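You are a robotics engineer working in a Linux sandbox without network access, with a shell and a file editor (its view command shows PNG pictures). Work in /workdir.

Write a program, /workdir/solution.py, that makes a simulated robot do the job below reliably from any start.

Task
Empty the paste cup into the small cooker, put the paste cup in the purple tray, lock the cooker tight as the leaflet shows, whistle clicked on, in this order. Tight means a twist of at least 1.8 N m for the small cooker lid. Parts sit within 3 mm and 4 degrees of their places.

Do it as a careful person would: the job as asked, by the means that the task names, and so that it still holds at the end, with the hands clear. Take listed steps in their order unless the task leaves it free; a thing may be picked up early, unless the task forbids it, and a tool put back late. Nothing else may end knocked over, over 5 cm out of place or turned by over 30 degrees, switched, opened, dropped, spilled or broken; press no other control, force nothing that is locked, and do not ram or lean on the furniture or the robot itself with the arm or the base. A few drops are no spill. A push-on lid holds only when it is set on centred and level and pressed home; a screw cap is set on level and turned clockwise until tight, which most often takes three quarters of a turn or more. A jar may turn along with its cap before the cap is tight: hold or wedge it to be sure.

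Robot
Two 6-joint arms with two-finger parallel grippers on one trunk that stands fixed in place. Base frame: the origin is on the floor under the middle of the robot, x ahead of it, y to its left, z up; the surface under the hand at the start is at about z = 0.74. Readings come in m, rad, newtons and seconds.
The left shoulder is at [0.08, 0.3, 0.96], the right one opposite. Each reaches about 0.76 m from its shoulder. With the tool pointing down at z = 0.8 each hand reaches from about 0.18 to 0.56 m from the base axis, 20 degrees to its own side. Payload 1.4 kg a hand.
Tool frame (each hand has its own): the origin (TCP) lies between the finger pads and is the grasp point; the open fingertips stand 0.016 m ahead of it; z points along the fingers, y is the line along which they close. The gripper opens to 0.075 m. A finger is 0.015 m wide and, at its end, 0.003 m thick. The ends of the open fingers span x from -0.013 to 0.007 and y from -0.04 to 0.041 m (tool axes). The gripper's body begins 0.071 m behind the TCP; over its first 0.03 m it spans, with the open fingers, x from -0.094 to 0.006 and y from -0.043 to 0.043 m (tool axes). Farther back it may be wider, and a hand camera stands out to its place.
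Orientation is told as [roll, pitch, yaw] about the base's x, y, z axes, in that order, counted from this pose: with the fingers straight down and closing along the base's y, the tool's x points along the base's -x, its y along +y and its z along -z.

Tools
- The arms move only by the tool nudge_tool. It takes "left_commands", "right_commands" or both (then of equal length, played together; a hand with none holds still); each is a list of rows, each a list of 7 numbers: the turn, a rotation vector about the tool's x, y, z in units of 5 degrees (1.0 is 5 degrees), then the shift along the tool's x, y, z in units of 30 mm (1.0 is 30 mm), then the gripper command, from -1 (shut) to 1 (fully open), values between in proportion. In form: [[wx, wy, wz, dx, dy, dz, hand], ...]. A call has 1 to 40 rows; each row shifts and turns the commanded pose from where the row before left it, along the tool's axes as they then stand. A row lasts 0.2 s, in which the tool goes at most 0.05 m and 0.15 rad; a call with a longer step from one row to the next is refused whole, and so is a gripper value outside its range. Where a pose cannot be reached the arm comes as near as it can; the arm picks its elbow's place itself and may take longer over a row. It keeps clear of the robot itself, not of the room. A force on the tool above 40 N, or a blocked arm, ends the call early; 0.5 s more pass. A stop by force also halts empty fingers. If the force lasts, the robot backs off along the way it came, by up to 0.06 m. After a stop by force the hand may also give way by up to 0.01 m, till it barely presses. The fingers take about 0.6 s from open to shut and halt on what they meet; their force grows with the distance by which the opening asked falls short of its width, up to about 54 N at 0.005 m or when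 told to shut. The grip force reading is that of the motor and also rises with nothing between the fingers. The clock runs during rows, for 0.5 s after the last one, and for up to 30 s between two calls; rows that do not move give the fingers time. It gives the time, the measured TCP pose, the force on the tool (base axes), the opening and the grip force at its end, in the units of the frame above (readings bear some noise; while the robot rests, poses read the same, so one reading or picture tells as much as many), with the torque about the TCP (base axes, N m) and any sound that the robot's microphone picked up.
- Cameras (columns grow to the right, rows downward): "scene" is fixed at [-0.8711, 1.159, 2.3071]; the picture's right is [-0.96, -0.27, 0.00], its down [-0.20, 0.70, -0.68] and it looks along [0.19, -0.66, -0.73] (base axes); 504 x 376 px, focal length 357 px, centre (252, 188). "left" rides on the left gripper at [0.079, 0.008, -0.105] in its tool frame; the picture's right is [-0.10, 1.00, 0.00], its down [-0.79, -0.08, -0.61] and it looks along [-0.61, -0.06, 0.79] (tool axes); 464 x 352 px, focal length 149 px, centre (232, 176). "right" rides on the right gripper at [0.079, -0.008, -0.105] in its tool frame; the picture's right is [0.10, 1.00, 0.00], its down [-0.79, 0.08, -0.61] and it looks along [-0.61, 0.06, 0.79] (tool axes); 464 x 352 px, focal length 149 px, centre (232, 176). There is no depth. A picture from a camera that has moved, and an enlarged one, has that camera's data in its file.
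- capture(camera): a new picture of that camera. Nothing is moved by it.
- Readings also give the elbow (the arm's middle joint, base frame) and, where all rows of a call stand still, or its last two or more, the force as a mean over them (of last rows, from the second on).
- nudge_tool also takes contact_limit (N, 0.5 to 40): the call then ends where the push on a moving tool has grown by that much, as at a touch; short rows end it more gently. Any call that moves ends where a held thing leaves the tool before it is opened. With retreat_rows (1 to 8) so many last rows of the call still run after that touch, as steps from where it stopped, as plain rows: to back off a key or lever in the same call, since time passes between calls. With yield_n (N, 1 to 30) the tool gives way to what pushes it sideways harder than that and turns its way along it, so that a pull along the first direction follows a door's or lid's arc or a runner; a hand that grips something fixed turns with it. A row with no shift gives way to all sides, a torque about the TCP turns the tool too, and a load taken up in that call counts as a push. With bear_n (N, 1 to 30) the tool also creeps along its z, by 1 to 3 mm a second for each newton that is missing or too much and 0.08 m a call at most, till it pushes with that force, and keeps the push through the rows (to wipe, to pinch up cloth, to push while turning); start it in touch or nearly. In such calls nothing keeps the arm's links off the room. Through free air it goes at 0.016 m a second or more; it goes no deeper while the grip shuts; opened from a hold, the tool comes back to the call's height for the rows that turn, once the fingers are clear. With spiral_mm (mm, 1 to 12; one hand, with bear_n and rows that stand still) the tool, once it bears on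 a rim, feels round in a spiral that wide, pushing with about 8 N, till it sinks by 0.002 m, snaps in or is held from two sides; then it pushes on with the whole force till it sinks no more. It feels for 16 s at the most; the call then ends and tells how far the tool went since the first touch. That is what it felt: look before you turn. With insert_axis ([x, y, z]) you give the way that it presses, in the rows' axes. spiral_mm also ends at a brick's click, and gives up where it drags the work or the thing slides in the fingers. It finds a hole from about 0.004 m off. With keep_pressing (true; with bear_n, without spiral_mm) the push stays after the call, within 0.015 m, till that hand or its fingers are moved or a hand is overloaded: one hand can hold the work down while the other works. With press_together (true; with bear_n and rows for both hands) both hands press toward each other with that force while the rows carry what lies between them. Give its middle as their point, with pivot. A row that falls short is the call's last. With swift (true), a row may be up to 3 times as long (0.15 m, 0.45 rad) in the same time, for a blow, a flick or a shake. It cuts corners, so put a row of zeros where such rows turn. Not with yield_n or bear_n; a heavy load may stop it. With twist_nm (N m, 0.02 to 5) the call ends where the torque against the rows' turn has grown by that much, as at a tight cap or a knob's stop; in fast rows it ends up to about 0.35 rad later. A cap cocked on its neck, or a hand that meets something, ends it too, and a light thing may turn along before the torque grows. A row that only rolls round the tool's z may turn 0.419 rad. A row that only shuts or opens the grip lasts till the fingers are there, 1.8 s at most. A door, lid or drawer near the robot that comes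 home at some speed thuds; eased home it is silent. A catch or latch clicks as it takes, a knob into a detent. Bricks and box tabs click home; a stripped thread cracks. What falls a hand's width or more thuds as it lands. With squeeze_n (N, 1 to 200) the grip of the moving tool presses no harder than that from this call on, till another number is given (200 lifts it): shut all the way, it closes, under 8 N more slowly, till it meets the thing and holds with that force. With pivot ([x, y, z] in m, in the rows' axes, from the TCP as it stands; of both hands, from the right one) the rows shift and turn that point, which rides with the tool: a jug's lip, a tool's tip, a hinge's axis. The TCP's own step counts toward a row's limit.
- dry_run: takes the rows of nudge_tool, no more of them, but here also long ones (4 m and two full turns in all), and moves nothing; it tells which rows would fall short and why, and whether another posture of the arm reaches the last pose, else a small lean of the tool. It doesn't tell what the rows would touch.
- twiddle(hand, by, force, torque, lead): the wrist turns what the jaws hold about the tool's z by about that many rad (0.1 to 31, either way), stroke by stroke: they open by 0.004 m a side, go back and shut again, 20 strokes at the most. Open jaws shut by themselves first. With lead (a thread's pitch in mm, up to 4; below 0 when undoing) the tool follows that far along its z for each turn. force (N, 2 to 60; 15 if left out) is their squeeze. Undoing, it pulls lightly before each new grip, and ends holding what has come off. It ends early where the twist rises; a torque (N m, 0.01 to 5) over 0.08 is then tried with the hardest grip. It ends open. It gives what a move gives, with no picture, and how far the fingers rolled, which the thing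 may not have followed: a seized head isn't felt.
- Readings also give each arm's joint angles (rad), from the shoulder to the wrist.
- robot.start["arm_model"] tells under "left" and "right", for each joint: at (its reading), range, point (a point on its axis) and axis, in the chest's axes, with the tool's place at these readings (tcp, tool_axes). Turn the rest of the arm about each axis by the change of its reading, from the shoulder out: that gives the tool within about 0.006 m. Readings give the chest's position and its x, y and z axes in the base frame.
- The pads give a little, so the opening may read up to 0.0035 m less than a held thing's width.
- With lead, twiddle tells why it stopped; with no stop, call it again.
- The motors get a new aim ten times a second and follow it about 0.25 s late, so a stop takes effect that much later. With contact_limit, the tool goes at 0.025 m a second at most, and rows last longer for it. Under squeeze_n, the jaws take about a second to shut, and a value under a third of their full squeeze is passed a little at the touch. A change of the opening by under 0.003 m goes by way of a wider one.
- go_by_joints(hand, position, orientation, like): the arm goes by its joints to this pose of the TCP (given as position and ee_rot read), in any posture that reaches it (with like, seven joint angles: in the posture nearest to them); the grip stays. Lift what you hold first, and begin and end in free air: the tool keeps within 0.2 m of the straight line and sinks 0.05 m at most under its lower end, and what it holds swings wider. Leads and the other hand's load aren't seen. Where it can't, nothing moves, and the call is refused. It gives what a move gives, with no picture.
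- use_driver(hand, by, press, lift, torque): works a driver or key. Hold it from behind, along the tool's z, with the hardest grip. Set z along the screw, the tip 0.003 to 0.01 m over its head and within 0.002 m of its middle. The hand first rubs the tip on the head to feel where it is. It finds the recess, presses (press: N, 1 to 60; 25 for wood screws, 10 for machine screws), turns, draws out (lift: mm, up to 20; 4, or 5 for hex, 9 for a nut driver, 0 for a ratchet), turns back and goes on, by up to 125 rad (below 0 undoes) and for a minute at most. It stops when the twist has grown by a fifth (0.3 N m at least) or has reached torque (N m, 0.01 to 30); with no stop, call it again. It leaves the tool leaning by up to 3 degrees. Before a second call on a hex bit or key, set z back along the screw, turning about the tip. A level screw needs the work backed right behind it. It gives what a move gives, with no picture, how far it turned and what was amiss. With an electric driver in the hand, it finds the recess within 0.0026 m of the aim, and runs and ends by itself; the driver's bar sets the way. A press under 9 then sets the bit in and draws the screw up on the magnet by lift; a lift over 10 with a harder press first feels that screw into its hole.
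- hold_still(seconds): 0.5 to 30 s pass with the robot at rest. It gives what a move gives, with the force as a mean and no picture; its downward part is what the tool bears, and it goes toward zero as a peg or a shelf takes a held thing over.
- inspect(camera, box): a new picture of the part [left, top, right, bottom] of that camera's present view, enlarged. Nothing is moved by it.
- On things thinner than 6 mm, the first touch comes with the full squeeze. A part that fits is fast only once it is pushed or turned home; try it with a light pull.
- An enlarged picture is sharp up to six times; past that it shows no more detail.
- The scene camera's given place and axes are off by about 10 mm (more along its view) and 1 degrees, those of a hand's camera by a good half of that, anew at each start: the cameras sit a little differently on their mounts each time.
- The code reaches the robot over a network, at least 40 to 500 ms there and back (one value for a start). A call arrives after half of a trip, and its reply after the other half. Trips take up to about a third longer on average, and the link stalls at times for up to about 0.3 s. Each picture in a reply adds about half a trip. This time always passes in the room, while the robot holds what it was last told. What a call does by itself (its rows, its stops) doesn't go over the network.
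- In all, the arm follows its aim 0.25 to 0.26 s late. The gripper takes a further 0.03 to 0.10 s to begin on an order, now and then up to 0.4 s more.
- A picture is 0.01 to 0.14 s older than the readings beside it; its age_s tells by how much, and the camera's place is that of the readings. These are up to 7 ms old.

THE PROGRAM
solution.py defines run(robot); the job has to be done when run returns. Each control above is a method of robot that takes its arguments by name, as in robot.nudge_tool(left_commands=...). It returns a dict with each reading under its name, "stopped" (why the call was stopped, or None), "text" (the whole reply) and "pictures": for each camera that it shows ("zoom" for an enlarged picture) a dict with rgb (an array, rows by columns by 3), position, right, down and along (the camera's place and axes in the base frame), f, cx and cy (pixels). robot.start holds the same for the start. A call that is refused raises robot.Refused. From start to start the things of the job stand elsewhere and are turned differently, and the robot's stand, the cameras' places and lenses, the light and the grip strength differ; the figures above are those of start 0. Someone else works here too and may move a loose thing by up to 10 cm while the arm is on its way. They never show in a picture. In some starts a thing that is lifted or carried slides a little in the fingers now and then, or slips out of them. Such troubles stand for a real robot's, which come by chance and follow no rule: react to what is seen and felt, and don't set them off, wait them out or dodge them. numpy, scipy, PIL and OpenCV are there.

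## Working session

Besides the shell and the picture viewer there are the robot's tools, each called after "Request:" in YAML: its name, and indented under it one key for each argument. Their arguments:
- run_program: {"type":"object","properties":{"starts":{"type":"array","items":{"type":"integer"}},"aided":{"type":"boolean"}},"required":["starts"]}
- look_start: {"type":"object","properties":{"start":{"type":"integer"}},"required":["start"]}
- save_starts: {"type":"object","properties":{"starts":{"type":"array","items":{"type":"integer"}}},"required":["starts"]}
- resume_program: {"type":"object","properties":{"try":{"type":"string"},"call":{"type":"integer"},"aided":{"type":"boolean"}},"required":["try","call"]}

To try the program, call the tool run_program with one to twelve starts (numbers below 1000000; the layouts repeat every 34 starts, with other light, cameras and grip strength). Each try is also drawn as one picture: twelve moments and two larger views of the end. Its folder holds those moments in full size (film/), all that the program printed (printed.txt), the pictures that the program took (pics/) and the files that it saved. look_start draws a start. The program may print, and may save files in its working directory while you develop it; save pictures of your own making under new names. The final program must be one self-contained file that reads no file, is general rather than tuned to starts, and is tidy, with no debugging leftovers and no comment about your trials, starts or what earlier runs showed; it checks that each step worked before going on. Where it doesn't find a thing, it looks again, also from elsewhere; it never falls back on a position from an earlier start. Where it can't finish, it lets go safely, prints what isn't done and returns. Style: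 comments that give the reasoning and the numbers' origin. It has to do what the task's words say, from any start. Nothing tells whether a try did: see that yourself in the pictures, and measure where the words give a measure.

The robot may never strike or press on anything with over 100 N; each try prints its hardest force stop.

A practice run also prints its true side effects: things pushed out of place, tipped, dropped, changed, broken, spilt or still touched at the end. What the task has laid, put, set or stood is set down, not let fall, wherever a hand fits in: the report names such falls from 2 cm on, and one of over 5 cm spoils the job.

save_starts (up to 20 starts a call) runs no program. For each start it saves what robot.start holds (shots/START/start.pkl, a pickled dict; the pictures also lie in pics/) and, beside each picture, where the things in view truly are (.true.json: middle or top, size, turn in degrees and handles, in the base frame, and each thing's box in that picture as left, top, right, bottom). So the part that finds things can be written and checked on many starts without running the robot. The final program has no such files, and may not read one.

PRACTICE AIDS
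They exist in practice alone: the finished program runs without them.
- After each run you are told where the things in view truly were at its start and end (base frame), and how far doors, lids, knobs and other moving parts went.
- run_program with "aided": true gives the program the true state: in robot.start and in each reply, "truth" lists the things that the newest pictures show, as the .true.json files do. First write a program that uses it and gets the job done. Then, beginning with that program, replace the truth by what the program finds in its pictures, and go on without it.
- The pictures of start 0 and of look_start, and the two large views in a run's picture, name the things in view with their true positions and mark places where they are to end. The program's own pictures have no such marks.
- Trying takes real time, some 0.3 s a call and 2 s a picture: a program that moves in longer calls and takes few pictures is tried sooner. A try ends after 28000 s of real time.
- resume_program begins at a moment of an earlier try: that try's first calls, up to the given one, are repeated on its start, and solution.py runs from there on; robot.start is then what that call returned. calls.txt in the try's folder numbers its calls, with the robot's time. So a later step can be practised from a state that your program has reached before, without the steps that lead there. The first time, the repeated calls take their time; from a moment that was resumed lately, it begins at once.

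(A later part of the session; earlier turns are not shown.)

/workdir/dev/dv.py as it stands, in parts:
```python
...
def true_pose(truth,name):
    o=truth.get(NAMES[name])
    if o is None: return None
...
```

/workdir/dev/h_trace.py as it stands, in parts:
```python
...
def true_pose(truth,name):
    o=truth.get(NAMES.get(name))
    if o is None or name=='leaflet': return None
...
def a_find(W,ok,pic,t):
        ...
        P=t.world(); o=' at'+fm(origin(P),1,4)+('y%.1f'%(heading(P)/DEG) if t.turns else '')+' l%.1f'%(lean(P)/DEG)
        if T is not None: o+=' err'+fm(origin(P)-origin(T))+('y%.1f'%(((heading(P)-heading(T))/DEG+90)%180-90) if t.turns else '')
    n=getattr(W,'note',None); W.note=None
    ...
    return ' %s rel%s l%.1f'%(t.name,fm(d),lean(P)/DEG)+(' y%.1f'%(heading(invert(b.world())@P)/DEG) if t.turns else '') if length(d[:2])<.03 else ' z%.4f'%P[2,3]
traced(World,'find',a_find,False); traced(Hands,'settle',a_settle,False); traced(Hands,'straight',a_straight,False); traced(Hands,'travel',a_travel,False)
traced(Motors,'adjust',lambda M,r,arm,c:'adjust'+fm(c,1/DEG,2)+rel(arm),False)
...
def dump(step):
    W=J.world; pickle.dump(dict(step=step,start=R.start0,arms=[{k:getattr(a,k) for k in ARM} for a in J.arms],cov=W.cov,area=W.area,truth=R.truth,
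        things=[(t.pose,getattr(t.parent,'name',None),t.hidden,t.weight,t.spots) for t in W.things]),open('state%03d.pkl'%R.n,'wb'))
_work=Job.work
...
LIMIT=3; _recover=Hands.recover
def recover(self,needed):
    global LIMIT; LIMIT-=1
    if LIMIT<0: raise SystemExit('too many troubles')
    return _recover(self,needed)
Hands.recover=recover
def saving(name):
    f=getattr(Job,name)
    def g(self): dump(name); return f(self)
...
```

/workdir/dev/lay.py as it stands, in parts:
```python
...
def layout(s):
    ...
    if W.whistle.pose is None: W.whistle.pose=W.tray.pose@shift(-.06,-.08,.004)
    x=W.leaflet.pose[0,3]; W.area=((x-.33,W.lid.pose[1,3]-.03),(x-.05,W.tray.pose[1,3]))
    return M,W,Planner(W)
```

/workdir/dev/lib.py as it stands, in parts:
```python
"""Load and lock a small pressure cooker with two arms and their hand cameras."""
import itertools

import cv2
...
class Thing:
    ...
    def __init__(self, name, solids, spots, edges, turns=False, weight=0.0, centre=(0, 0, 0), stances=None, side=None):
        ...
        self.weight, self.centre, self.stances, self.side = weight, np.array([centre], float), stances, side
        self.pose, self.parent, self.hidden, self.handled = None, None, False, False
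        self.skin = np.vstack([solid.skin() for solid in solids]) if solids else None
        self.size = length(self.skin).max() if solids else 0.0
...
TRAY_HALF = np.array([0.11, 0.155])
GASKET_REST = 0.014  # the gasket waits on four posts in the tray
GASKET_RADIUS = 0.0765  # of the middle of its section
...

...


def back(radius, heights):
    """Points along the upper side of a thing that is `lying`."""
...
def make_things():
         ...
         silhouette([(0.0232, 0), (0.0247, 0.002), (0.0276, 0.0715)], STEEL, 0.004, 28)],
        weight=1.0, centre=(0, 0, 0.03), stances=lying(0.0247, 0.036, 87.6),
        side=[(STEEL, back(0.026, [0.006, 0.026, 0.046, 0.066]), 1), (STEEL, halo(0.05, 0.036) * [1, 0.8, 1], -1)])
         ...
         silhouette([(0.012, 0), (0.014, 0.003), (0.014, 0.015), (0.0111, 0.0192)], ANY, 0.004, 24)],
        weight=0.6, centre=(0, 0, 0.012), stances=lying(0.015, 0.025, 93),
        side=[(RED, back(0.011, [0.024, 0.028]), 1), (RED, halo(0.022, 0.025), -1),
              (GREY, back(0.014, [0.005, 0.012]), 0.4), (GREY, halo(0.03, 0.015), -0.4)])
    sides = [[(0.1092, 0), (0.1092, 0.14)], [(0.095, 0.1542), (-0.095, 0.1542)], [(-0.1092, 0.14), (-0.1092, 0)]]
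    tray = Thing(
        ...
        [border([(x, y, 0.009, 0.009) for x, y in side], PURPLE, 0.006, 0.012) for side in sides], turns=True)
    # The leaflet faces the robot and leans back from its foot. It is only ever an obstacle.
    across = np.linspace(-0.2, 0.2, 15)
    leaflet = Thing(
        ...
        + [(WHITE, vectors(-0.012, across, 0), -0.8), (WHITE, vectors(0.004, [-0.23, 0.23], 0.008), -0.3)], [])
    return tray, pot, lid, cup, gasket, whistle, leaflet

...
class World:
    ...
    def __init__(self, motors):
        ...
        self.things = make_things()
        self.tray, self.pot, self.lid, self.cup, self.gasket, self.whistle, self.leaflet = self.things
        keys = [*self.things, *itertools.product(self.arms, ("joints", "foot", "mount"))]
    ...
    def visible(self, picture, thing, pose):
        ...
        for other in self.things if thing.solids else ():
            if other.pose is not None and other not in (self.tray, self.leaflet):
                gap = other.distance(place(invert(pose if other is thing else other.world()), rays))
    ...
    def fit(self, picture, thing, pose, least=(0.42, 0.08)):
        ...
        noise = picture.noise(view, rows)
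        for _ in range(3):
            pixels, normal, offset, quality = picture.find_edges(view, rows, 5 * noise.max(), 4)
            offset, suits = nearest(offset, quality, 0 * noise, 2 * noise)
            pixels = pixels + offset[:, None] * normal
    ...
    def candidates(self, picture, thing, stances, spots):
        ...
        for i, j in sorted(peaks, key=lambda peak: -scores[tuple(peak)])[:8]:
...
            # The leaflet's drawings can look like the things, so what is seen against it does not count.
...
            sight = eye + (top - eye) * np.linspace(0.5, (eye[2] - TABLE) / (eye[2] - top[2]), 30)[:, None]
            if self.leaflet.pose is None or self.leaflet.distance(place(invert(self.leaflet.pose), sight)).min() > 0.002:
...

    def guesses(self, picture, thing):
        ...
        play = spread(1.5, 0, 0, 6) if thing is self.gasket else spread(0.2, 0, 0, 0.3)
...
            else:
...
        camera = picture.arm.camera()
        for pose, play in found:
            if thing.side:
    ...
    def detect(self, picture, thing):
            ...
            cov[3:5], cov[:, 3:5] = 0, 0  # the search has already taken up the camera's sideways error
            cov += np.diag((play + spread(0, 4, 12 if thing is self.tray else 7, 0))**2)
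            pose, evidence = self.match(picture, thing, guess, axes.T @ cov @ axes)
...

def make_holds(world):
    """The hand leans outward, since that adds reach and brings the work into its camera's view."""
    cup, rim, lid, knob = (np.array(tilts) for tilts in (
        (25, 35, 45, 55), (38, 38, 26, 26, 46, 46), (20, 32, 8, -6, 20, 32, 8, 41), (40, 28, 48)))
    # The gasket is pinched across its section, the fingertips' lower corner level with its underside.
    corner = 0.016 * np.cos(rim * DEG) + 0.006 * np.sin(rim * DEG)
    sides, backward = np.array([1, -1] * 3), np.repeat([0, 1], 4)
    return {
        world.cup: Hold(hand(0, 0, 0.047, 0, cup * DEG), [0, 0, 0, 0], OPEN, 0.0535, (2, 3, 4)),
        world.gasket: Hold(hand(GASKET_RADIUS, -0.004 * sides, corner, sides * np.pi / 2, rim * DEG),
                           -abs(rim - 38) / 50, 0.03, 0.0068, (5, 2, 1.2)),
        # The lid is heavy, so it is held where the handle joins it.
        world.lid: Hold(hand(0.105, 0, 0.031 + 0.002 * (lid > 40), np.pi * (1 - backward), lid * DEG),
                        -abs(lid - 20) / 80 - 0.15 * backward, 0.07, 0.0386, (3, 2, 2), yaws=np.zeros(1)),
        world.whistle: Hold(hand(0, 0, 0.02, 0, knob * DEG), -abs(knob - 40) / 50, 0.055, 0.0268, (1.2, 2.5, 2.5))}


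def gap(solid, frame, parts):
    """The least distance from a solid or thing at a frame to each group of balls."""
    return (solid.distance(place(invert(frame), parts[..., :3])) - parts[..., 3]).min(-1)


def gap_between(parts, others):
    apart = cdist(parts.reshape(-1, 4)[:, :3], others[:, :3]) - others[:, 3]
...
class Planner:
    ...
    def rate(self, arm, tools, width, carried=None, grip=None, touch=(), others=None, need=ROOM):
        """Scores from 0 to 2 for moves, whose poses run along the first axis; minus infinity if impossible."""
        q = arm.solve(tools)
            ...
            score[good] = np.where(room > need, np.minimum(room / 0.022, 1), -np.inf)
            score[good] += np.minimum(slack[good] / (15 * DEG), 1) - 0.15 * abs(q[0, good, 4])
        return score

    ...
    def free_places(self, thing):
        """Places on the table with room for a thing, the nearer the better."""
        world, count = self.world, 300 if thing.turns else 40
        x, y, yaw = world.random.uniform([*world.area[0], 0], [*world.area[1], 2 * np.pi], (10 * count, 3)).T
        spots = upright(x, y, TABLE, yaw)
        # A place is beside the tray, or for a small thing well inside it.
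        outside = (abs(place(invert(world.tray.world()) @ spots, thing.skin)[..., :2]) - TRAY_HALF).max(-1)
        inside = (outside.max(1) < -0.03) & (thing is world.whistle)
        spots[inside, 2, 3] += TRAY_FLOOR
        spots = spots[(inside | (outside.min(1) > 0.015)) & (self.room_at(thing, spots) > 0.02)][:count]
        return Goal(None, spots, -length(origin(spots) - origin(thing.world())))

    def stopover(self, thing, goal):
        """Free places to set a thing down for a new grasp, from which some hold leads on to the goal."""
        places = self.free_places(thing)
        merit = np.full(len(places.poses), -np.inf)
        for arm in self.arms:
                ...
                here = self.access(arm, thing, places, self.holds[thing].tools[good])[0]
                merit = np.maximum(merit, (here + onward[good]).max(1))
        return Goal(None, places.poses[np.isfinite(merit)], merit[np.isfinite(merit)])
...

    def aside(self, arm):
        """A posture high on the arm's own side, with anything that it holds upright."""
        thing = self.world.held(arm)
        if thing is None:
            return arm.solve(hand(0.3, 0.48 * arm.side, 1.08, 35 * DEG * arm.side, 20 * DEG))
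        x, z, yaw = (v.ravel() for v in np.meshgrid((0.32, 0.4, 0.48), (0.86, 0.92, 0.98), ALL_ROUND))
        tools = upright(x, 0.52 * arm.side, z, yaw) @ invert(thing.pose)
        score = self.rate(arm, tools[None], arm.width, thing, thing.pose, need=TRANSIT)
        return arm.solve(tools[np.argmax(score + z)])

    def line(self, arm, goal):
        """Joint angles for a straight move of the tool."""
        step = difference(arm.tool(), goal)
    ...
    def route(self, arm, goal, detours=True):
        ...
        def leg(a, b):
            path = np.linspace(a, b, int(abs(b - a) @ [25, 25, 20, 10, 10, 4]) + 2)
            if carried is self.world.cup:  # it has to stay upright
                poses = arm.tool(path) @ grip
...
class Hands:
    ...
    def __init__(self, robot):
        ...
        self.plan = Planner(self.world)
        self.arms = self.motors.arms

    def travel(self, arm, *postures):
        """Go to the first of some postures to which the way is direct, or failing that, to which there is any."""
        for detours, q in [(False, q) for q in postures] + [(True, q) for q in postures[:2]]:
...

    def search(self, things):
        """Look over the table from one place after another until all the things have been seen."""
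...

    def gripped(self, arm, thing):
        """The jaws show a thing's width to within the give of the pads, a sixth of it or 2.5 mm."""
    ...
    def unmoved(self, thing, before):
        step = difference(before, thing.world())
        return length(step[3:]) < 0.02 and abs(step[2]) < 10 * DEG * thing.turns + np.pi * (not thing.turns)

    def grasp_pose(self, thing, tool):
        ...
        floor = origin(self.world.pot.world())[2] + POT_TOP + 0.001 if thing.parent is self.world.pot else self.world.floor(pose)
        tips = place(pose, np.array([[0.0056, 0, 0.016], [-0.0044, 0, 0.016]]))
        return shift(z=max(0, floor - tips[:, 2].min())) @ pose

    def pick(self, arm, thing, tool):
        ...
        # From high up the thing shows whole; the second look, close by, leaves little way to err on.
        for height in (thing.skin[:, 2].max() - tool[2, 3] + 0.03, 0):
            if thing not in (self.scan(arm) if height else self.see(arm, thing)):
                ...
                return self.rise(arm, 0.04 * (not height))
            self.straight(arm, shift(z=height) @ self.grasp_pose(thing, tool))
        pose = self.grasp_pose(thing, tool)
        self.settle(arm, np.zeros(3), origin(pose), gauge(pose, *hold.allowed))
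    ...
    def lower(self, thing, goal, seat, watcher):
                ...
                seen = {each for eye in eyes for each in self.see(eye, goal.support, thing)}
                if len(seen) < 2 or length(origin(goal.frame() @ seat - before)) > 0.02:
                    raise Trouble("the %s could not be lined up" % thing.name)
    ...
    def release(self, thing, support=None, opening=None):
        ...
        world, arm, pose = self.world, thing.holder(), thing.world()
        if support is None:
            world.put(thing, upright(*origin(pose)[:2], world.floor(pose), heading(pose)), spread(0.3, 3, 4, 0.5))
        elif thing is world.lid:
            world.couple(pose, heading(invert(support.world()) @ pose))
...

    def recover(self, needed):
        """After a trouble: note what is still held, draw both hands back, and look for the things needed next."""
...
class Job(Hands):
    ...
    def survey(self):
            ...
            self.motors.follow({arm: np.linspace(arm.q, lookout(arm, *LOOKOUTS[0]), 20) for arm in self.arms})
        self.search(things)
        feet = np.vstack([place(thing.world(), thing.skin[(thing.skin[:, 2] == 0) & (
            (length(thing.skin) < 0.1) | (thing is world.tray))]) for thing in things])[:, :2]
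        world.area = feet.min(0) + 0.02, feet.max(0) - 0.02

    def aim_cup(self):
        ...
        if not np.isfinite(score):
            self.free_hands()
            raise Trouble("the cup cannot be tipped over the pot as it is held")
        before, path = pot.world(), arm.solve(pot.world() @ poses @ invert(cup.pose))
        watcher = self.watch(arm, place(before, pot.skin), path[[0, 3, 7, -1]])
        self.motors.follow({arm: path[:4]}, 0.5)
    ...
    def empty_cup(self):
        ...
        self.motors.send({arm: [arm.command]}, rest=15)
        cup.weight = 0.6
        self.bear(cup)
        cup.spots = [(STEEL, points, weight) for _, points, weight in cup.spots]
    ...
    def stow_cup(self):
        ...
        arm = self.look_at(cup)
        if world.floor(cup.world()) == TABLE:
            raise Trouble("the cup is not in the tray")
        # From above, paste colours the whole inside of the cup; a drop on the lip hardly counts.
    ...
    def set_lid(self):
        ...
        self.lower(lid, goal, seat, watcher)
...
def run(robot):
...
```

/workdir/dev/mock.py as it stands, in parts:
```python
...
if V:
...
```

```bash
cd /workdir; PYTHONPATH=tools python3 - <<'P'
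from ed import *
edit('30')
between('''def lying(radius, height, tilt):''','''def back(''','''def lying(radius, pivot, tilt):
    """A round thing on its side, at all headings about a point of its axis."""
    return turn(2, np.arange(0, 360, 20) * DEG) @ shift(-pivot, 0, radius) @ turn(1, tilt * DEG)


''')
sub('lying(0.0247, 0.072, 87.6)','lying(0.0247, 0.036, 87.6)')
sub('lying(0.014, 0.031, 90)','lying(0.015, 0.025, 93)')
edit('40')
sub('''            pose = feet[i, j] @ stances[each[:, i, j].argmax()]
''','''            stance = stances[each[:, i, j].argmax()]
''')
sub('''            top = origin(pose @ shift(z=0 if thing.turns else thing.skin[:, 2].max()))''','''            top = origin(feet[i, j] @ stance @ shift(z=0 if thing.turns else thing.skin[:, 2].max()))''')
sub('''                found.append((scores[i, j], pose))
        return [pose for score, pose in found[:3] if score > found[0][0] - 0.25]
''','''                found.append((scores[i, j], feet[i, j], stance))
        return [(foot, stance) for score, foot, stance in found[:3] if score > found[0][0] - 0.25]
''')
between('''        found = [(pose, play) for pose in self.candidates(''','''        camera = picture.arm.camera()
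        for pose, play in found''','''        found = [(foot @ stance, play) for foot, stance in self.candidates(picture, thing, shift(z=[height]), thing.spots)]
        odd = self.candidates(picture, thing, thing.stances, thing.side or thing.spots) if thing.handled else []
        for foot, stance in odd:
            if thing.side:  # the colours tell its heading poorly, and it may rest on its body or tip toward its top
                found += [(foot @ turn(2, yaw * DEG) @ stance, spread(5, 12, 4, 2)) for yaw in (0, 35, -35, 180)]
            else:
                found.append((foot @ stance, spread(3.5, 0, 0, 8)))
''')
sub('''cov += np.diag((play + spread(0, 4, 12 if thing is self.tray else 7, 0))**2)''','''cov += np.diag((play + spread(0, 4, 12 if thing is self.tray else 7, 0))**2)''')
P
tools/build.sh; python3 dev/t_lying.py 030_start5 click_whistle 144 225 whistle | grep -v " r  - " | cut -c1-220; python3 dev/t_lying.py 029_start5 click_whistle 360 380 whistle | cut -c1-220
```

```text
145 l  - tilt 90 0.43,0.32,93 0.29,0.24,93 0.38,0.33,93 0.26,0.25,93 0.00,0.03,93 0.00,0.03,93 0.00,0.03,93 0.00,0.03,93 None 3.2s
149 l  + tilt 90 l91 err[ 1.3 -2.9  1.6] dir 39 (128.0) 0.35,0.40,0 0.57,0.49,93 0.39,0.47,93 0.41,0.45,93 0.36,0.42,93 | 0.91/0.51 2.8s
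151 l  + tilt 90 l92 err[ 1.5 -1.5  1. ] dir 38 (128.0) 0.26,0.41,0 0.63,0.47,93 0.33,0.40,93 0.33,0.42,93 0.31,0.46,93 | 0.95/0.47 0.9s
153 lz - tilt 90 0.22,0.18,93 0.19,0.18,93 0.19,0.16,93 0.22,0.20,93 None 0.6s
172 l  + tilt 90 l91 err[4.4 0.2 1.3] dir -22 (68.0) 0.35,0.44,0 0.65,0.56,93 0.31,0.39,93 0.31,0.46,93 0.39,0.47,93 | 0.92/0.56 2.0s
174 l  + tilt 90 l90 err[ 1.8 -0.1  1.5] dir -22 (68.0) 0.28,0.47,0 0.60,0.48,93 0.30,0.41,93 0.37,0.40,93 0.33,0.49,93 | 0.95/0.52 1.1s
176 lz - tilt 90 0.22,0.19,93 0.16,0.15,93 0.26,0.23,93 0.18,0.16,93 0.29,0.24,93 0.21,0.20,93 0.19,0.22,93 0.46,0.22,93 None 0.9s
201 l  - tilt 90 0.22,0.12,93 0.22,0.13,93 0.09,0.08,93 0.22,0.09,93 0.24,0.20,93 0.00,0.07,93 0.18,0.09,93 None 3.4s
205 l  - tilt 90 0.00,0.09,93 0.00,0.06,93 0.00,0.05,93 0.17,0.12,93 0.26,0.20,93 0.32,0.22,93 0.20,0.16,93 0.25,0.20,93 None 3.3s
209 l  - tilt 90 0.30,0.24,0 0.41,0.32,93 0.28,0.26,93 0.38,0.28,93 0.30,0.24,93 None 2.9s
213 l  - tilt 90 0.27,0.25,93 0.32,0.25,93 0.21,0.16,93 0.24,0.20,93 0.00,0.06,93 0.00,0.05,93 0.00,0.07,93 0.00,0.06,93 0.18,0.09,93 0.18,0.13,93 0.17,0.10,93 0.16,0.09,93 None 3.7s
217 l  + tilt 90 l94 err[-8.8 14.6  0.4] dir -39 (45.0) 0.25,0.37,0 0.41,0.44,93 0.38,0.42,93 0.24,0.40,93 0.42,0.46,93 | 0.63/0.46 2.4s
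221 l  + tilt 90 l92 err[4.4 0.5 1.4] dir 133 (45.0) 0.37,0.45,0 0.39,0.49,93 0.39,0.33,93 0.31,0.34,93 0.59,0.62,93 | 0.89/0.63 2.5s
223 l  + tilt 90 l92 err[2.1 1.4 1.8] dir 135 (45.0) 0.21,0.41,0 0.36,0.52,93 0.26,0.38,93 0.35,0.56,93 0.56,0.59,93 | 0.98/0.58 1.3s
225 lz + tilt 90 l91 err[3.6 1.6 1.2] dir 133 (45.0) 0.16,0.31,0 0.20,0.46,93 0.38,0.55,93 0.20,0.36,93 0.21,0.16,93 | 0.98/0.54 0.8s
368 r  - tilt 102 0.20,0.19,0 0.43,0.25,93 0.34,0.23,93 0.39,0.25,93 0.23,0.20,93 None 3.0s
370 l  - tilt 102 0.00,0.10,93 0.00,0.05,93 0.00,0.07,93 0.15,0.11,93 0.21,0.10,93 0.20,0.08,93 0.20,0.09,93 0.25,0.10,93 0.00,0.08,93 None 3.3s
372 r  - tilt 102 0.32,0.41,0 0.38,0.46,93 0.38,0.39,93 0.43,0.49,93 0.35,0.49,93 | 0.62/0.49 2.9s
374 r  + tilt 102 l94 err[10.2  4.5 -0.8] dir 104 (-147.0) 0.14,0.32,0 0.26,0.43,93 0.19,0.36,93 0.29,0.50,93 0.42,0.64,93 | 0.80/0.69 1.2s
```

```bash
cd /workdir; PYTHONPATH=tools python3 - <<'P'
from ed import *
edit('30')
sub('''        self.pose, self.parent, self.hidden, self.handled = None, None, False, False
''','''        self.pose = self.parent = None
        self.hidden = self.handled = self.full = False
''')
sub('''    sides = [[(0.1092, 0)''','''    cup.full = True
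    sides = [[(0.1092, 0)''')
sub('''    # The leaflet faces the robot and leans back from its foot. It is only ever an obstacle.
''','''    # The gasket's posts and the leaflet are only ever obstacles. The leaflet faces the robot and leans back.
    spans = [((middle - 0.01, middle + 0.01), (-0.003, 0.003)) for middle in (-GASKET_RADIUS, GASKET_RADIUS)]
    posts = Thing("posts", [Block(*span[::way], 0, GASKET_REST) for span in spans for way in (1, -1)], [], [])
''')
sub('return tray, pot, lid, cup, gasket, whistle, leaflet','return tray, pot, lid, cup, gasket, whistle, posts, leaflet')
sub('# the gasket waits on four posts in the tray','# the gasket waits on four posts, which stand crosswise in the tray')
edit('40')
sub('''        self.tray, self.pot, self.lid, self.cup, self.gasket, self.whistle, self.leaflet = self.things''','''        self.tray, self.pot, self.lid, self.cup, self.gasket, self.whistle, self.posts, self.leaflet = self.things''')
sub('''if other.pose is not None and other not in (self.tray, self.leaflet):''','''if other.pose is not None and other.stances is not None or other is self.pot and other.pose is not None:''')
sub('''if other.pose is not None and other.stances is not None or other is self.pot and other.pose is not None:''','''if other.pose is not None and other.edges and other is not self.tray:''')
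edit('50')
between('''def make_holds(world):''','''def gap(solid''','''def make_holds(world):
    """The hand leans outward, since that adds reach and brings the work into its camera's view.

    Tilts are in degrees. The cup's and the whistle's odd ones are for picking them up when they have fallen over.
    """
    cup, rim, lid, knob = (np.array(tilts) for tilts in (
        (25, 35, 45, 55, -40, -52, -70, -90, 90), (38, 38, 26, 26, 46, 46), (20, 32, 8, -6, 20, 32, 8, 41),
        (40, 28, 48, -42, -55, -72, -90, 65, 78, 92)))
    # The gasket is pinched across its section, the fingertips' lower corner level with its underside.
    corner = 0.016 * np.cos(rim * DEG) + 0.006 * np.sin(rim * DEG)
    sides, backward = np.array([1, -1] * 3), np.repeat([0, 1], 4)
    return {
        world.cup: Hold(hand(0, 0, 0.047, 0, cup * DEG), -1.5 * (abs(cup - 40) > 20), OPEN, 0.0535, (2, 3, 4)),
        world.gasket: Hold(hand(GASKET_RADIUS, -0.004 * sides, corner, sides * np.pi / 2, rim * DEG),
                           -abs(rim - 38) / 50, 0.03, 0.0068, (5, 2, 1.2)),
        # The lid is heavy, so it is held where the handle joins it.
        world.lid: Hold(hand(0.105, 0, 0.031 + 0.002 * (lid > 40), np.pi * (1 - backward), lid * DEG),
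                        -abs(lid - 20) / 80 - 0.15 * backward, 0.07, 0.0386, (3, 2, 2), yaws=np.zeros(1)),
        world.whistle: Hold(hand(0, 0, np.where(knob > 60, 0.009, 0.02), 0, knob * DEG),
                            -np.minimum(abs(knob - 40) / 50, 1), 0.055, 0.0268, (1.2, 2.5, 2.5))}


''')
sub('''            score[good] += np.minimum(slack[good] / (15 * DEG), 1) - 0.15 * abs(q[0, good, 4])
''','''            # Away from the joints' limits, with a straight wrist and with level jaws is best.
            score[good] += np.minimum(slack[good] / (15 * DEG), 1) - 0.15 * abs(q[0, good, 4])
            score[good] -= 4 * abs(tools[0, good, 2, 1])
''')
sub('''        """Scores from 0 to 2 for moves,''','''        """Scores of up to 2 for moves,''')
between('''        world, count = self.world, 300 if thing.turns else 40''','''    def stopover(''','''        world, count = self.world, 300 if thing.turns else 40
        x, y, yaw = world.random.uniform([*world.area[0], 0], [*world.area[1], 2 * np.pi], (10 * count, 3)).T
        spots = upright(x, y, TABLE, yaw)
        if thing.side and thing.handled and not thing.full:  # a hold may only allow laying it down, turned another way
            count *= 3
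            spots[np.arange(len(spots)) % 3 > 0] @= thing.stances[0]
        # A place is beside the tray, or for a small thing well inside it.
        outside = (abs(place(invert(world.tray.world()) @ spots, thing.skin)[..., :2]) - TRAY_HALF).max(-1)
        inside = (outside.max(1) < -0.03) & (thing is world.whistle)
        spots[inside, 2, 3] += TRAY_FLOOR
        spots = spots[(inside | (outside.min(1) > 0.015)) & (self.room_at(thing, spots) > 0.02)][:count]
        return Goal(None, spots, -length(origin(spots) - origin(thing.world())) - 2 * lean(spots))

''')
sub('''                merit = np.maximum(merit, (here + onward[good]).max(1))''','''                merit = np.maximum(merit, (here + onward[good]).max(1))''')
between('''    def aside(self, arm):''','''    def line(self''','''    def aside(self, arm):
        """A posture on the arm's own side: high up if the hand is empty, else so low that a fall does no harm."""
        thing = self.world.held(arm)
        if thing is None:
            return arm.solve(hand(0.3, 0.48 * arm.side, 1.08, 35 * DEG * arm.side, 20 * DEG))
        x, z, yaw = (v.ravel() for v in np.meshgrid((0.32, 0.4, 0.48), (0.81, 0.86, 0.92, 0.98), ALL_ROUND))
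        stance = np.eye(4) if thing.full else attitude(thing.world())
        tools = upright(x, 0.52 * arm.side, z, yaw) @ stance @ invert(thing.pose)
        score = self.rate(arm, tools[None], arm.width, thing, thing.pose, need=TRANSIT)
        return arm.solve(tools[np.argmax(score - 5 * z)])

''')
sub('''            if carried is self.world.cup:  # it has to stay upright''','''            if carried and carried.full:  # it has to stay upright''')
edit('60')
between('''    def search(self, things):''','''    def gripped(''','''    def overlook(self, points, distance):
        """Bring the nearest empty hand's camera to look down on some points, and give that arm."""
        free = [arm for arm in self.arms if not self.world.held(arm)]
        arm = min(free, key=lambda arm: length(arm.base - points.mean(0)))
        views = self.plan.viewpoints(arm, points, distance, 15 * DEG)
        self.make_way(arm, arm.q, *views[:1])
        self.travel(arm, *views)
        return arm

    def survey_points(self):
        """Bring a camera to one place after another, first over and around where a thing fell; yields its arm."""
        offsets = [] if self.fall is None else [np.zeros(3), *ring(0.1, 0, 3) @ turn(2, self.world.random.uniform(0, 2))[:3, :3]]
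        for offset in offsets:
            with contextlib.suppress(Trouble):
                yield self.overlook(self.fall + offset + ring(0.1, 0, 8), 0.27)
        for spot, arm in itertools.product(LOOKOUTS, self.arms[::-1]):
            if not self.world.held(arm):
                with contextlib.suppress(Trouble):
                    self.make_way(arm, lookout(arm, *spot))
                    self.travel(arm, lookout(arm, *spot))
                    yield arm

    def search(self, things):
        """Look over the table from one place after another until all the things have been seen."""
        wanted = {thing for thing in things if not (thing.holder() or thing.hidden or thing.parent is self.world.lid)}
        for arm in self.survey_points() if wanted else ():
            wanted -= set(self.scan(arm))
            if not wanted:
                self.fall = None
                break
        if wanted:
            raise Trouble("not found: " + ", ".join(sorted(thing.name for thing in wanted)))

    def look_at(self, thing):
        """Measure a thing from close above, and give the arm that looked."""
        arm = self.overlook(place(thing.world(), thing.skin), 0.2 + 0.6 * thing.size)
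        seen = thing in self.scan(arm)
        if thing.side and thing.parent is None:  # it takes an enlarged picture to tell how it stands or lies
            seen |= self.world.detect(self.world.shoot(arm, self.world.frame(arm, [thing])), thing)
        if not seen:
            raise Trouble("the %s is not where it was" % thing.name)
        return arm

''')
sub('def survey_points','def vantages'); sub('self.survey_points()','self.vantages()')
sub('''        self.arms = self.motors.arms

''','''        self.arms = self.motors.arms
        self.fall = None  # the point of the table over which a thing has left the hand

''')
sub('''        return length(step[3:]) < 0.02 and abs(step[2]) < 10 * DEG * thing.turns + np.pi * (not thing.turns)''','''        return length(step[3:]) < 0.02 and length(step[:3]) < 10 * DEG''')
sub('''        tips = place(pose, np.array([[0.0056, 0, 0.016], [-0.0044, 0, 0.016]]))
''','''        half = self.plan.holds[thing].opening / 2
        tips = place(pose, np.array(list(itertools.product((0.0056, -0.0044), (-half, half), [0.016]))))
''')
sub('''        for height in (thing.skin[:, 2].max() - tool[2, 3] + 0.03, 0):''','''        for height in (place(before, thing.skin)[:, 2].max() - origin(before @ tool)[2] + 0.03, 0):''')
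sub('''            self.straight(arm, shift(z=height) @ self.grasp_pose(thing, tool))
''','''            thing.handled = thing.handled or not height
            self.straight(arm, shift(z=height) @ self.grasp_pose(thing, tool))
''')
sub('''                if len(seen) < 2 or length(''','''                if thing not in seen or length(''')
sub('''        if support is None:
            world.put(thing, upright(*origin(pose)[:2], world.floor(pose), heading(pose)), spread(0.3, 3, 4, 0.5))
''','''        if support is None and lean(pose) > 45 * DEG:
            world.put(thing, shift(z=world.floor(pose) - place(pose, thing.skin)[:, 2].min()) @ pose, spread(5, 8, 5, 2))
        elif support is None:
            world.put(thing, upright(*origin(pose)[:2], world.floor(pose), heading(pose)), spread(0.3, 3, 4, 0.5))
''')
between('''    def recover(self, needed):''',None,'''    def recover(self, needed, again):
        """After a trouble: note what is still held, draw both hands back, and look for the things needed next.

        If there is trouble `again` in the same step, the grasp may be to blame, so what is held is put down.
        """
        for arm in self.arms:
            thing = self.world.held(arm)
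            if thing and self.gripped(arm, thing):
                self.bear(thing)
            else:
                if thing:  # there is no telling how far it has rolled
                    self.fall = np.r_[origin(thing.world())[:2], TABLE]
                    thing.pose = thing.parent = thing = None
                arm.force = np.zeros(3)
                if arm.opening == 0 and arm.width > 0.002:
                    self.motors.jaws(arm, min(arm.width + 0.02, OPEN))
            if self.plan.clearance(arm, arm.q, arm.width, thing, thing and thing.pose) < TRANSIT:
                self.rise(arm, 0.06)
        for arm in sorted(self.arms, key=lambda arm: self.world.held(arm) is not None):
            self.park(arm)
        self.search(needed)
        if again:
            self.free_hands()
        for thing in needed:
            if thing.handled and thing.parent is None:
                self.look_at(thing)
''')
edit('00'); sub('import itertools\n','import contextlib\nimport itertools\n')
edit('70')
sub('''        self.search(things)
        feet''','''        self.search(things)
        posts = upright(*origin(world.gasket.world())[:2], TABLE, heading(world.tray.world()) + 45 * DEG)
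        world.put(world.posts, posts, np.zeros(6), world.tray)
        feet''')
sub('''        cup.weight = 0.6
''','''        cup.full, cup.weight = False, 0.6
''')
sub('''        for _ in range(3):
            if not cup.holder():
''','''        cup.full = True
        for _ in range(3):
            if not cup.holder():
                if lean(cup.world()) > 45 * DEG:
                    raise Trouble("the cup has fallen over with the paste in it")
''')
sub('''        if world.floor(cup.world()) == TABLE:
            raise Trouble("the cup is not in the tray")''','''        if world.floor(cup.world()) == TABLE or lean(cup.world()) > 10 * DEG:
            raise Trouble("the cup does not stand in the tray")''')
sub('self.press(lid, 1.0)','self.press(lid, 3.0)')
sub('self.recover(needed)','self.recover(needed, again=troubles[method] % 3 == 2)')
sub('whistle, _ = job.world.things','whistle, *_ = job.world.things')
sub('''        self.free_hands()
        for arm in self.arms:
            self.park(arm)
''','''        with contextlib.suppress(Trouble):
            self.free_hands()
        for arm in self.arms:
            self.park(arm)
            thing = self.world.held(arm)
            if thing:  # no proper place was found for it, so it is lowered to the table where it is parked
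                self.rise(arm, TABLE - place(thing.world(), thing.skin)[:, 2].min())
                self.release(thing)
''')
P
sed -i 's/^def recover(self,needed):/def recover(self,needed,again):/; s/return _recover(self,needed)/return _recover(self,needed,again)/' dev/h_trace.py
python3 - <<'P'
import re
for f in ('/workdir/dev/dv.py',):
    s=open(f).read(); s=s.replace("o=truth.get(NAMES[name])","o=truth.get(NAMES.get(name))"); open(f,'w').write(s)
P
tools/build.sh; cat tools/mock.sh; grep -n "zip(W.things" -r dev/*.py | cut -c1-160; python3 dev/mock.py 0 3 9
```

```text
#!/bin/bash
# mock.sh [-d]: all layouts on two cores
cd /workdir; export OMP_NUM_THREADS=1 OPENBLAS_NUM_THREADS=1
python3 dev/mock.py $1 $(seq ${2:-0} 2 $((${2:-0}+33))) > tmp/mockA.txt 2>&1 & python3 dev/mock.py $1 $(seq $((${2:-0}+1)) 2 $((${2:-0}+33))) > tmp/mockB.txt 2>&1; wait; sort -n tmp/mockA.txt tmp/mockB.txt > tmp/mock.txt
dev/h_trace.py:91:        for t,(t.pose,p,t.hidden,t.weight,t.spots) in zip(W.things,S['things']): t.parent=by.get(p)
dev/replay.py:7:    for t,(t.pose,p,t.hidden,t.weight,t.spots) in zip(W.things,S['things']): t.parent=by.get(p)
, line 1806, in survey
    self.motors.follow({arm: np.linspace(arm.q, lookout(arm, *LOOKOUTS[0]), 20) for arm in self.arms})
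    ~~~~~~~~~~~~~~~~~~^^^^^^^^^^^^^^^^^^^^^^^^^^^^^^^^^^^^^^^^^^^^^^^^^^^^^^^^^^^^^^^^^^^^^^^^^^^^^^^^
  File "/workdir/dev/lib.py", line 329, in follow
    self.send({arm: plan[0] for arm, plan in plans.items()})
    ~~~~~~~~~^^^^^^^^^^^^^^^^^^^^^^^^^^^^^^^^^^^^^^^^^^^^^^^
  File "/workdir/dev/lib.py", line 312, in send
    reply = self.robot.nudge_tool(**{a.name + "_commands": r[first:first + 40] for a, r in rows.items()})
  File "/workdir/dev/mock.py", line 70, in nudge_tool
    near=[t for t in tch if length(origin(t.world())-origin(a.tool()))<t.size+.03]
                                   ~~~~~~^^^^^^^^^^^
  File "/workdir/dev/lib.py", line 76, in origin
    return pose[..., :3, 3]
           ~~~~^^^^^^^^^^^^
TypeError: 'NoneType' object is not subscriptable

0 t0 c0 p0   | 
, line 1806, in survey
    self.motors.follow({arm: np.linspace(arm.q, lookout(arm, *LOOKOUTS[0]), 20) for arm in self.arms})
    ~~~~~~~~~~~~~~~~~~^^^^^^^^^^^^^^^^^^^^^^^^^^^^^^^^^^^^^^^^^^^^^^^^^^^^^^^^^^^^^^^^^^^^^^^^^^^^^^^^
  File "/workdir/dev/lib.py", line 329, in follow
    self.send({arm: plan[0] for arm, plan in plans.items()})
    ~~~~~~~~~^^^^^^^^^^^^^^^^^^^^^^^^^^^^^^^^^^^^^^^^^^^^^^^
  File "/workdir/dev/lib.py", line 312, in send
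    reply = self.robot.nudge_tool(**{a.name + "_commands": r[first:first + 40] for a, r in rows.items()})
  File "/workdir/dev/mock.py", line 70, in nudge_tool
    near=[t for t in tch if length(origin(t.world())-origin(a.tool()))<t.size+.03]
                                   ~~~~~~^^^^^^^^^^^
  File "/workdir/dev/lib.py", line 76, in origin
    return pose[..., :3, 3]
           ~~~~^^^^^^^^^^^^
TypeError: 'NoneType' object is not subscriptable

3 t0 c0 p0   | 
, line 1806, in survey
    self.motors.follow({arm: np.linspace(arm.q, lookout(arm, *LOOKOUTS[0]), 20) for arm in self.arms})
    ~~~~~~~~~~~~~~~~~~^^^^^^^^^^^^^^^^^^^^^^^^^^^^^^^^^^^^^^^^^^^^^^^^^^^^^^^^^^^^^^^^^^^^^^^^^^^^^^^^
  File "/workdir/dev/lib.py", line 329, in follow
    self.send({arm: plan[0] for arm, plan in plans.items()})
    ~~~~~~~~~^^^^^^^^^^^^^^^^^^^^^^^^^^^^^^^^^^^^^^^^^^^^^^^
  File "/workdir/dev/lib.py", line 312, in send
    reply = self.robot.nudge_tool(**{a.name + "_commands": r[first:first + 40] for a, r in rows.items()})
  File "/workdir/dev/mock.py", line 70, in nudge_tool
    near=[t for t in tch if length(origin(t.world())-origin(a.tool()))<t.size+.03]
                                   ~~~~~~^^^^^^^^^^^
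  File "/workdir/dev/lib.py", line 76, in origin
    return pose[..., :3, 3]
           ~~~~^^^^^^^^^^^^
TypeError: 'NoneType' object is not subscriptable

9 t0 c0 p0   | 
```

```bash
cd /workdir; PYTHONPATH=tools python3 - <<'P'
from ed import *
edit('/workdir/dev/lay.py')
sub('''    x=W.leaflet.pose[0,3]''','''    W.posts.pose=upright(*origin(W.gasket.pose)[:2],TABLE,heading(W.tray.pose)+45*DEG)
    x=W.leaflet.pose[0,3]''')
edit('/workdir/dev/replay.py')
sub('''    for t,(t.pose,p,t.hidden,t.weight,t.spots) in zip(W.things,S['things']): t.parent=by.get(p)''','''    T=S['things']
    if len(T)==7: T=T[:6]+[(None,None,False,0,[])]+T[6:]; W.cov=np.insert(np.insert(W.cov,[36]*6,0,0),[36]*6,0,1)
    for t,(t.pose,p,t.hidden,t.weight,t.spots,*more) in zip(W.things,T): t.parent=by.get(p); t.handled,t.full=more or (False,False)''')
sub('''        if w[0]=='pick': picking=by[w[2]]''','''        if w[0]=='pick': picking=by[w[2]]
        if w[0]=='LOST': t=by[w[1]]; t.pose=t.parent=None''')
sub('''arm=M.arms[w[1]=='r']; t=picking;''','''arm=M.arms[w[1]=='r']; t=picking; t.handled=True;''')
edit('/workdir/dev/h_trace.py')
sub('''t.hidden,t.weight,t.spots) for t in W.things]''','''t.hidden,t.weight,t.spots,t.handled,t.full) for t in W.things]''')
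sub('''(t.pose,p,t.hidden,t.weight,t.spots) in zip''','''(t.pose,p,t.hidden,t.weight,t.spots,t.handled,t.full) in zip''')
sub('''    if LIMIT<0: raise SystemExit('too many troubles')
''','''    if LIMIT<0: raise SystemExit('too many troubles')
    for a in self.arms:
        t=self.world.held(a)
        if t and not self.gripped(a,t): say(stamp()+'LOST',t.name,fm(origin(t.world()),1,3))
''')
sub('''        if T is not None: o+=' err'+fm(origin(P)-origin(T))+''','''        tr=R.truth.get(NAMES[t.name],{})
        if T is not None and tr.get('tilt',0)>3: o+=' tilt%d mid'%tr['tilt']+fm(place(P,(t.skin.min(0)+t.skin.max(0))[None]/2)[0]-tr['centre'])
        elif T is not None: o+=' err'+fm(origin(P)-origin(T))+''')
sub('''traced(World,'find',a_find,False);''','''traced(World,'detect',lambda W,ok,pic,t:'detect %s %s '%(t.name,ok)+' '.join('%.2f,%.2f,%d'%x for x in getattr(W,'scores',[]) if isinstance(x,tuple))[:100]+(' l%.0f'%(lean(t.world())/DEG) if ok else '') if t.handled else None,False)
traced(World,'find',a_find,False);''')
edit('/workdir/dev/mock.py')
sub('''s.snapped=False;''','''s.drop=s.T[DROP] if DROP else None; s.fall=s.rng.integers(1,25); s.snapped=False;''')
sub('''BLANK=np''','''DROP=next((a[2:] for a in sys.argv if a[:2]=='-x'),None)
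low=lambda t:place(t.world(),t.skin)[:,2].min() if lean(t.world())>.7 else origin(t.world())[2]
BLANK=np''')
sub('''        W=s.W; text=''; rows''','''        W=s.W; text=''; stopped=None; rows''')
sub('''                if held:
                    down=''','''                if held and held is s.drop and (s.poured or held is not W.cup) and low(held)>TABLE+.04 and (held is not W.cup or lean(held.world())<.1):
                    s.fall-=1
                    if s.fall<0:
                        for _ in range(500):
                            p=upright(*(origin(held.world())[:2]+s.rng.normal(size=2)*.06),TABLE,s.rng.uniform(0,7)); p[2,3]=W.floor(p); p=p@held.stances[0]
                            if s.P.room_at(held,p[None])[0]>0.002 and gap(W.tray,W.tray.world(),balls(place(p,held.skin),0.))>0: break
                        held.pose,held.parent=p,None; s.notes.append('fell(%.2f,%.2f,%d)'%(*origin(p)[:2],np.arctan2(p[1,2],p[0,2])/DEG)); s.drop=held=None; stopped='left the tool'
                if held:
                    down=''')
sub('''if down and origin(held.world())[2]<down[0]+.001:''','''if down and low(held)<down[0]+.001:''')
sub('''if z>origin(held.world())[2] and origin(a.tool()-a.tool(old))[2]<0:
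                            a.q=a.q+SHOULDER*(z-origin(held.world())[2])''','''if z>low(held) and origin(a.tool()-a.tool(old))[2]<0:
                            a.q=a.q+SHOULDER*(z-low(held))''')
sub('''off=origin(p)[2]-z''','''off=low(held)-z''')
sub('''                    p=upright(*origin(p)[:2],z-.003''','''                    p=shift(z=-off)@p if lean(p)>.7 else upright(*origin(p)[:2],z-.003''')
sub('''else: s.notes.append(held.name[0].upper())''','''else: s.notes.append(held.name[0].upper()+'_'*int(lean(p)>.7)+'%d'%s.n)''')
sub('''t.parent=a; held=t
''','''t.parent=a; held=t; z=invert(t.pose); k=np.degrees(np.arctan2(-z[2,0],-z[2,2])); s.notes+=['%s@%d'%(t.name[0],k)]*int(bool(t.side) and not 20<k<60)
''')
sub('''        s.t+=.2*n+.8; s.n+=1; r={'stopped':None,''','''            if stopped:
                for a in rows: a.cmd=a.tool()
                break
        s.t+=.2*n+.8; s.n+=1; r={'stopped':stopped,''')
sub('''tch=[t for t in W.things if t.name not in('tray','leaflet')]''','''tch=[t for t in W.things if t.name not in('tray','leaflet','posts')]''')
sub('''    if not t.turns and t.pose is not None: p=p@turn(2,heading(invert(p)@t.world()))''','''    if not t.turns and t.pose is not None and lean(invert(p)@t.world())<.5: p=p@turn(2,heading(invert(p)@t.world()))
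    elif t.side and lean(p)>.7: p=p@turn(2,np.arctan2(-p[2,1],-p[2,0]))''')
sub('''    return share>.2 and len(rows)>=14 and''','''    return share>.2 and len(rows)>=14 and lean(invert(T)@t.world())<.5 and''')
P
export OMP_NUM_THREADS=1; (python3 dev/mock.py 0 3 9 13 16 25 > tmp/a.txt 2>&1 &  python3 dev/mock.py -xwhistle 0 1 2 4 5 > tmp/b.txt 2>&1; wait); cat tmp/a.txt tmp/b.txt | cut -c1-330
```

```text
0 t355 c130 p46 C31 g0.7 l2.1/26.5 w1.7  | the whistle is not where it was. OK 
3 t537 c193 p64 C36 C57 g0.3 L102 l1.8/26.2 W160 w1.6  | the cup cannot be brought to its place as it is held. OK 
9 t475 c169 p56 C31 G54 g0.6 l2.7/26.6 W133 w1.2  | OK 
13 t450 c164 p54 C31 g0.4 L77 l2.0/26.7 W129 w1.2  | OK 
16 t406 c147 p49 C31 g1.3 l2.7/26.0 W111 w1.4  | OK 
25 t415 c154 p52 C31 g1.3 l2.5/26.2 W123 w1.5  | OK 
0 t443 c145 p56 C31 g0.7 l2.1/26.5 fell(0.49,-0.30,96)  | the arm was stopped: left the tool. no grasp leads on with the whistle. no grasp leads on with the whistle. no grasp leads on with the whistle. no grasp leads on with the whistle. no grasp leads on with the whistle. Not done: click the whistle on. 
1 t645 c253 p90 C31 C52 g1.0 L94 l2.6/25.5 fell(0.51,0.22,-162) w@-55 w3.7  | the arm was stopped: left the tool. the whistle is not where it was. the whistle is not where it was. the whistle is not where it was. the whistle is not where it was. the whistle is not where it was. Not done: click the whistle on. 
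2 t438 c160 p58 C30 g0.7 l2.6/26.1 fell(0.64,-0.05,-149)  | the arm was stopped: left the tool. the whistle is not where it was. the whistle is not where it was. the whistle is not where it was. the whistle is not where it was. the whistle is not where it was. Not done: click the whistle on. 
4 t494 c157 p58 C31 g0.5 l2.0/26.4 fell(0.46,0.05,24)  | the arm was stopped: left the tool. no grasp leads on with the whistle. no grasp leads on with the whistle. no grasp leads on with the whistle. no grasp leads on with the whistle. no grasp leads on with the whistle. Not done: click the whistle on. 
5 t496 c160 p60 C31 g0.7 l1.9/25.2 fell(0.47,0.00,17)  | the arm was stopped: left the tool. no grasp leads on with the whistle. no grasp leads on with the whistle. no grasp leads on with the whistle. no grasp leads on with the whistle. no grasp leads on with the whistle. Not done: click the whistle on. 
```

```bash
cd /workdir; export OMP_NUM_THREADS=1; cat > dev/t_plan_lying.py <<'P'
"planner coverage for a lying thing"
import sys; sys.path[:0]=['/workdir/dev']
from lay import *
name=sys.argv[1]; N=int(sys.argv[2]); rng=np.random.default_rng(1); out=[]
for k in range(N):
    M,W,P=layout(k%34); t={x.name:x for x in W.things}[name]; t.handled=True; t.full=False
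    if name=='whistle':
        W.gasket.pose=W.pot.pose@shift(z=.105); W.lid.pose=W.pot.pose@shift(z=LID_SEAT); W.cup.pose=W.tray.pose@P.tray_places().poses[0]
        goal=Goal(W.lid,shift(z=PIN_TOP-.005)[None],entry=.005); a,b=origin(t.pose),origin(W.pot.pose)
    else: goal=P.tray_places(); a,b=origin(W.pot.pose),origin(W.tray.pose)
    for _ in range(500):
        c=a+(b-a)*rng.uniform(); p=upright(*(c[:2]+rng.normal(size=2)*.06),TABLE,rng.uniform(0,7)); p[2,3]=W.floor(p); p=p@turn(2,0)@shift(-.02,0,t.stances[0][2,3])@attitude(t.stances[0])
        if P.room_at(t,p[None])[0]>0.002 and gap(W.tray,W.tray.world(),balls(place(p,t.skin),0.))>0: break
    t.pose=p; t0=time.time(); kinds=lambda tool:np.degrees(np.arctan2(-tool[2,0],-tool[2,2]))
    s,arm,tool=P.transfer(t,goal); how='direct'
    if not np.isfinite(s):
        so=P.stopover(t,goal); s,arm,tool=P.transfer(t,so); how='via(%d up,%d lying)'%((lean(so.poses)<.7).sum(),(lean(so.poses)>.7).sum())
    g=[np.isfinite(P.grasps(a,t)[0]).astype(int) for a in M.arms]
    print(k,'(%.2f,%.2f,%4d) room %.3f'%(*origin(p)[:2],np.arctan2(p[1,2],p[0,2])/DEG,P.room_at(t,p[None])[0]),*[''.join(map(str,x)) for x in g],how,'%.1f %s %d jaws %.0f'%(s,arm.name,kinds(tool),(p@tool)[2,1]/DEG) if np.isfinite(s) else 'FAIL','%.1fs'%(time.time()-t0))
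P
python3 dev/t_plan_lying.py whistle 30; python3 dev/mock.py -v 0 | grep -B6 -A6 TROUBLE | cut -c1-150 | head -30
```

```text
0 (0.50,0.03, 164) room 0.008 0000000000 0000000000 via(31 up,38 lying) FAIL 12.3s
1 (0.51,0.26, 105) room 0.008 0000011000 0000000000 via(34 up,33 lying) 1.2 left -89 jaws 10 13.6s
2 (0.52,-0.06,  33) room 0.043 0000000000 0000000000 via(32 up,39 lying) FAIL 11.3s
3 (0.39,-0.19, 111) room 0.015 0000000000 0000000000 via(34 up,49 lying) FAIL 13.4s
4 (0.61,0.01,  15) room 0.002 0000000000 0000000000 via(33 up,46 lying) FAIL 13.4s
5 (0.54,0.06,  59) room 0.027 0000101000 0000000000 via(31 up,45 lying) -0.9 left -89 jaws 29 11.5s
6 (0.52,-0.01,  76) room 0.016 0000000000 0000000000 via(39 up,50 lying) FAIL 16.8s
7 (0.52,0.10, -16) room 0.043 0000000000 0000000000 via(31 up,48 lying) FAIL 9.9s
8 (0.50,0.21, -89) room 0.004 0000011011 0000100000 direct 2.5 left 78 jaws 0 0.3s
9 (0.46,-0.13, -95) room 0.010 0000000000 0000000000 via(29 up,45 lying) FAIL 11.6s
10 (0.49,0.24, -26) room 0.010 0000000000 0000000000 via(38 up,52 lying) FAIL 16.5s
11 (0.37,0.29,  39) room 0.063 0000000011 0000000000 direct 1.1 left 78 jaws 20 0.1s
12 (0.60,0.07, 150) room 0.025 0000000000 0000000000 via(30 up,45 lying) FAIL 11.5s
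13 (0.64,0.03,-124) room 0.036 0000000000 0000000000 via(23 up,45 lying) FAIL 11.7s
14 (0.39,-0.04, 179) room 0.010 0000000000 0000000000 via(36 up,48 lying) FAIL 14.7s
15 (0.67,0.19,-157) room 0.017 0000100000 0000000000 via(38 up,39 lying) 2.3 left -54 jaws 0 12.4s
16 (0.50,0.23, 118) room 0.006 0000110110 0000000000 direct 1.6 left 65 jaws 10 0.3s
17 (0.49,0.02, -55) room 0.055 0000000000 0000000000 via(35 up,51 lying) FAIL 16.6s
18 (0.47,0.13, 153) room 0.010 0000000000 0000000000 via(32 up,44 lying) FAIL 12.0s
19 (0.61,0.15, -36) room 0.036 0000000000 0000000000 via(33 up,53 lying) FAIL 13.0s
20 (0.39,0.11,  10) room 0.051 0000000000 0000000000 via(31 up,37 lying) FAIL 12.5s
21 (0.46,0.25, -42) room 0.060 0000000000 0000000000 via(35 up,49 lying) FAIL 16.1s
22 (0.61,0.08,-118) room 0.063 0000000000 0000000000 via(28 up,38 lying) FAIL 11.4s
23 (0.39,0.30,  30) room 0.076 0000000000 0000000000 via(29 up,47 lying) FAIL 11.5s
24 (0.52,0.09, -89) room 0.017 0000000000 0000000000 via(32 up,50 lying) FAIL 16.2s
25 (0.51,0.05,  61) room 0.102 0000111111 0000000000 direct 2.3 left 65 jaws -10 0.2s
26 (0.51,0.12, 110) room 0.108 0000011000 0000000000 via(41 up,50 lying) 2.5 left -89 jaws 0 15.4s
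27 (0.53,0.20,  76) room 0.067 0000001000 0000000000 via(23 up,42 lying) 2.4 left -89 jaws 0 11.9s
28 (0.35,-0.02,  22) room 0.046 0000000000 0000000000 via(31 up,42 lying) FAIL 14.1s
29 (0.42,0.38,  37) room 0.049 0000000011 0000000000 direct 1.4 left 78 jaws 10 0.1s
118 318.5   jaws r 55 -> 55.0
119 321.2   straight r to(0.557,-0.183,0.978) miss(-0.4,-0.1,-3.2) rot(0.0,0.4,-0.0)
119 321.2  look_at whistle
120 326.1   travel l (0.301,0.480,1.080) t20 miss(-0.1,0.1,-0.1,-0.1,-0.1,0.1)
121 330.7   travel r (0.436,-0.171,0.975) t5 miss(0.0,-0.0,-0.0,0.0,-0.0,0.0)
122 331.6   MISS r whistle s0.93
122 331.6   TROUBLE the whistle is not where it was
Trouble: the whistle is not where it was.
122 331.6 recover 
122 331.6  travel l (0.301,0.480,1.080) t20 miss(-0.1,0.1,-0.1,-0.1,-0.1,0.1)
123 337.5  travel r (0.300,-0.479,1.081) t20 miss(0.0,-0.2,0.1,-0.0,0.0,-0.1)
123 337.5  search 
124 340.1   travel r (0.330,-0.301,1.078) t19 miss(-0.2,0.3,0.1,-0.0,0.0,-0.1)
```

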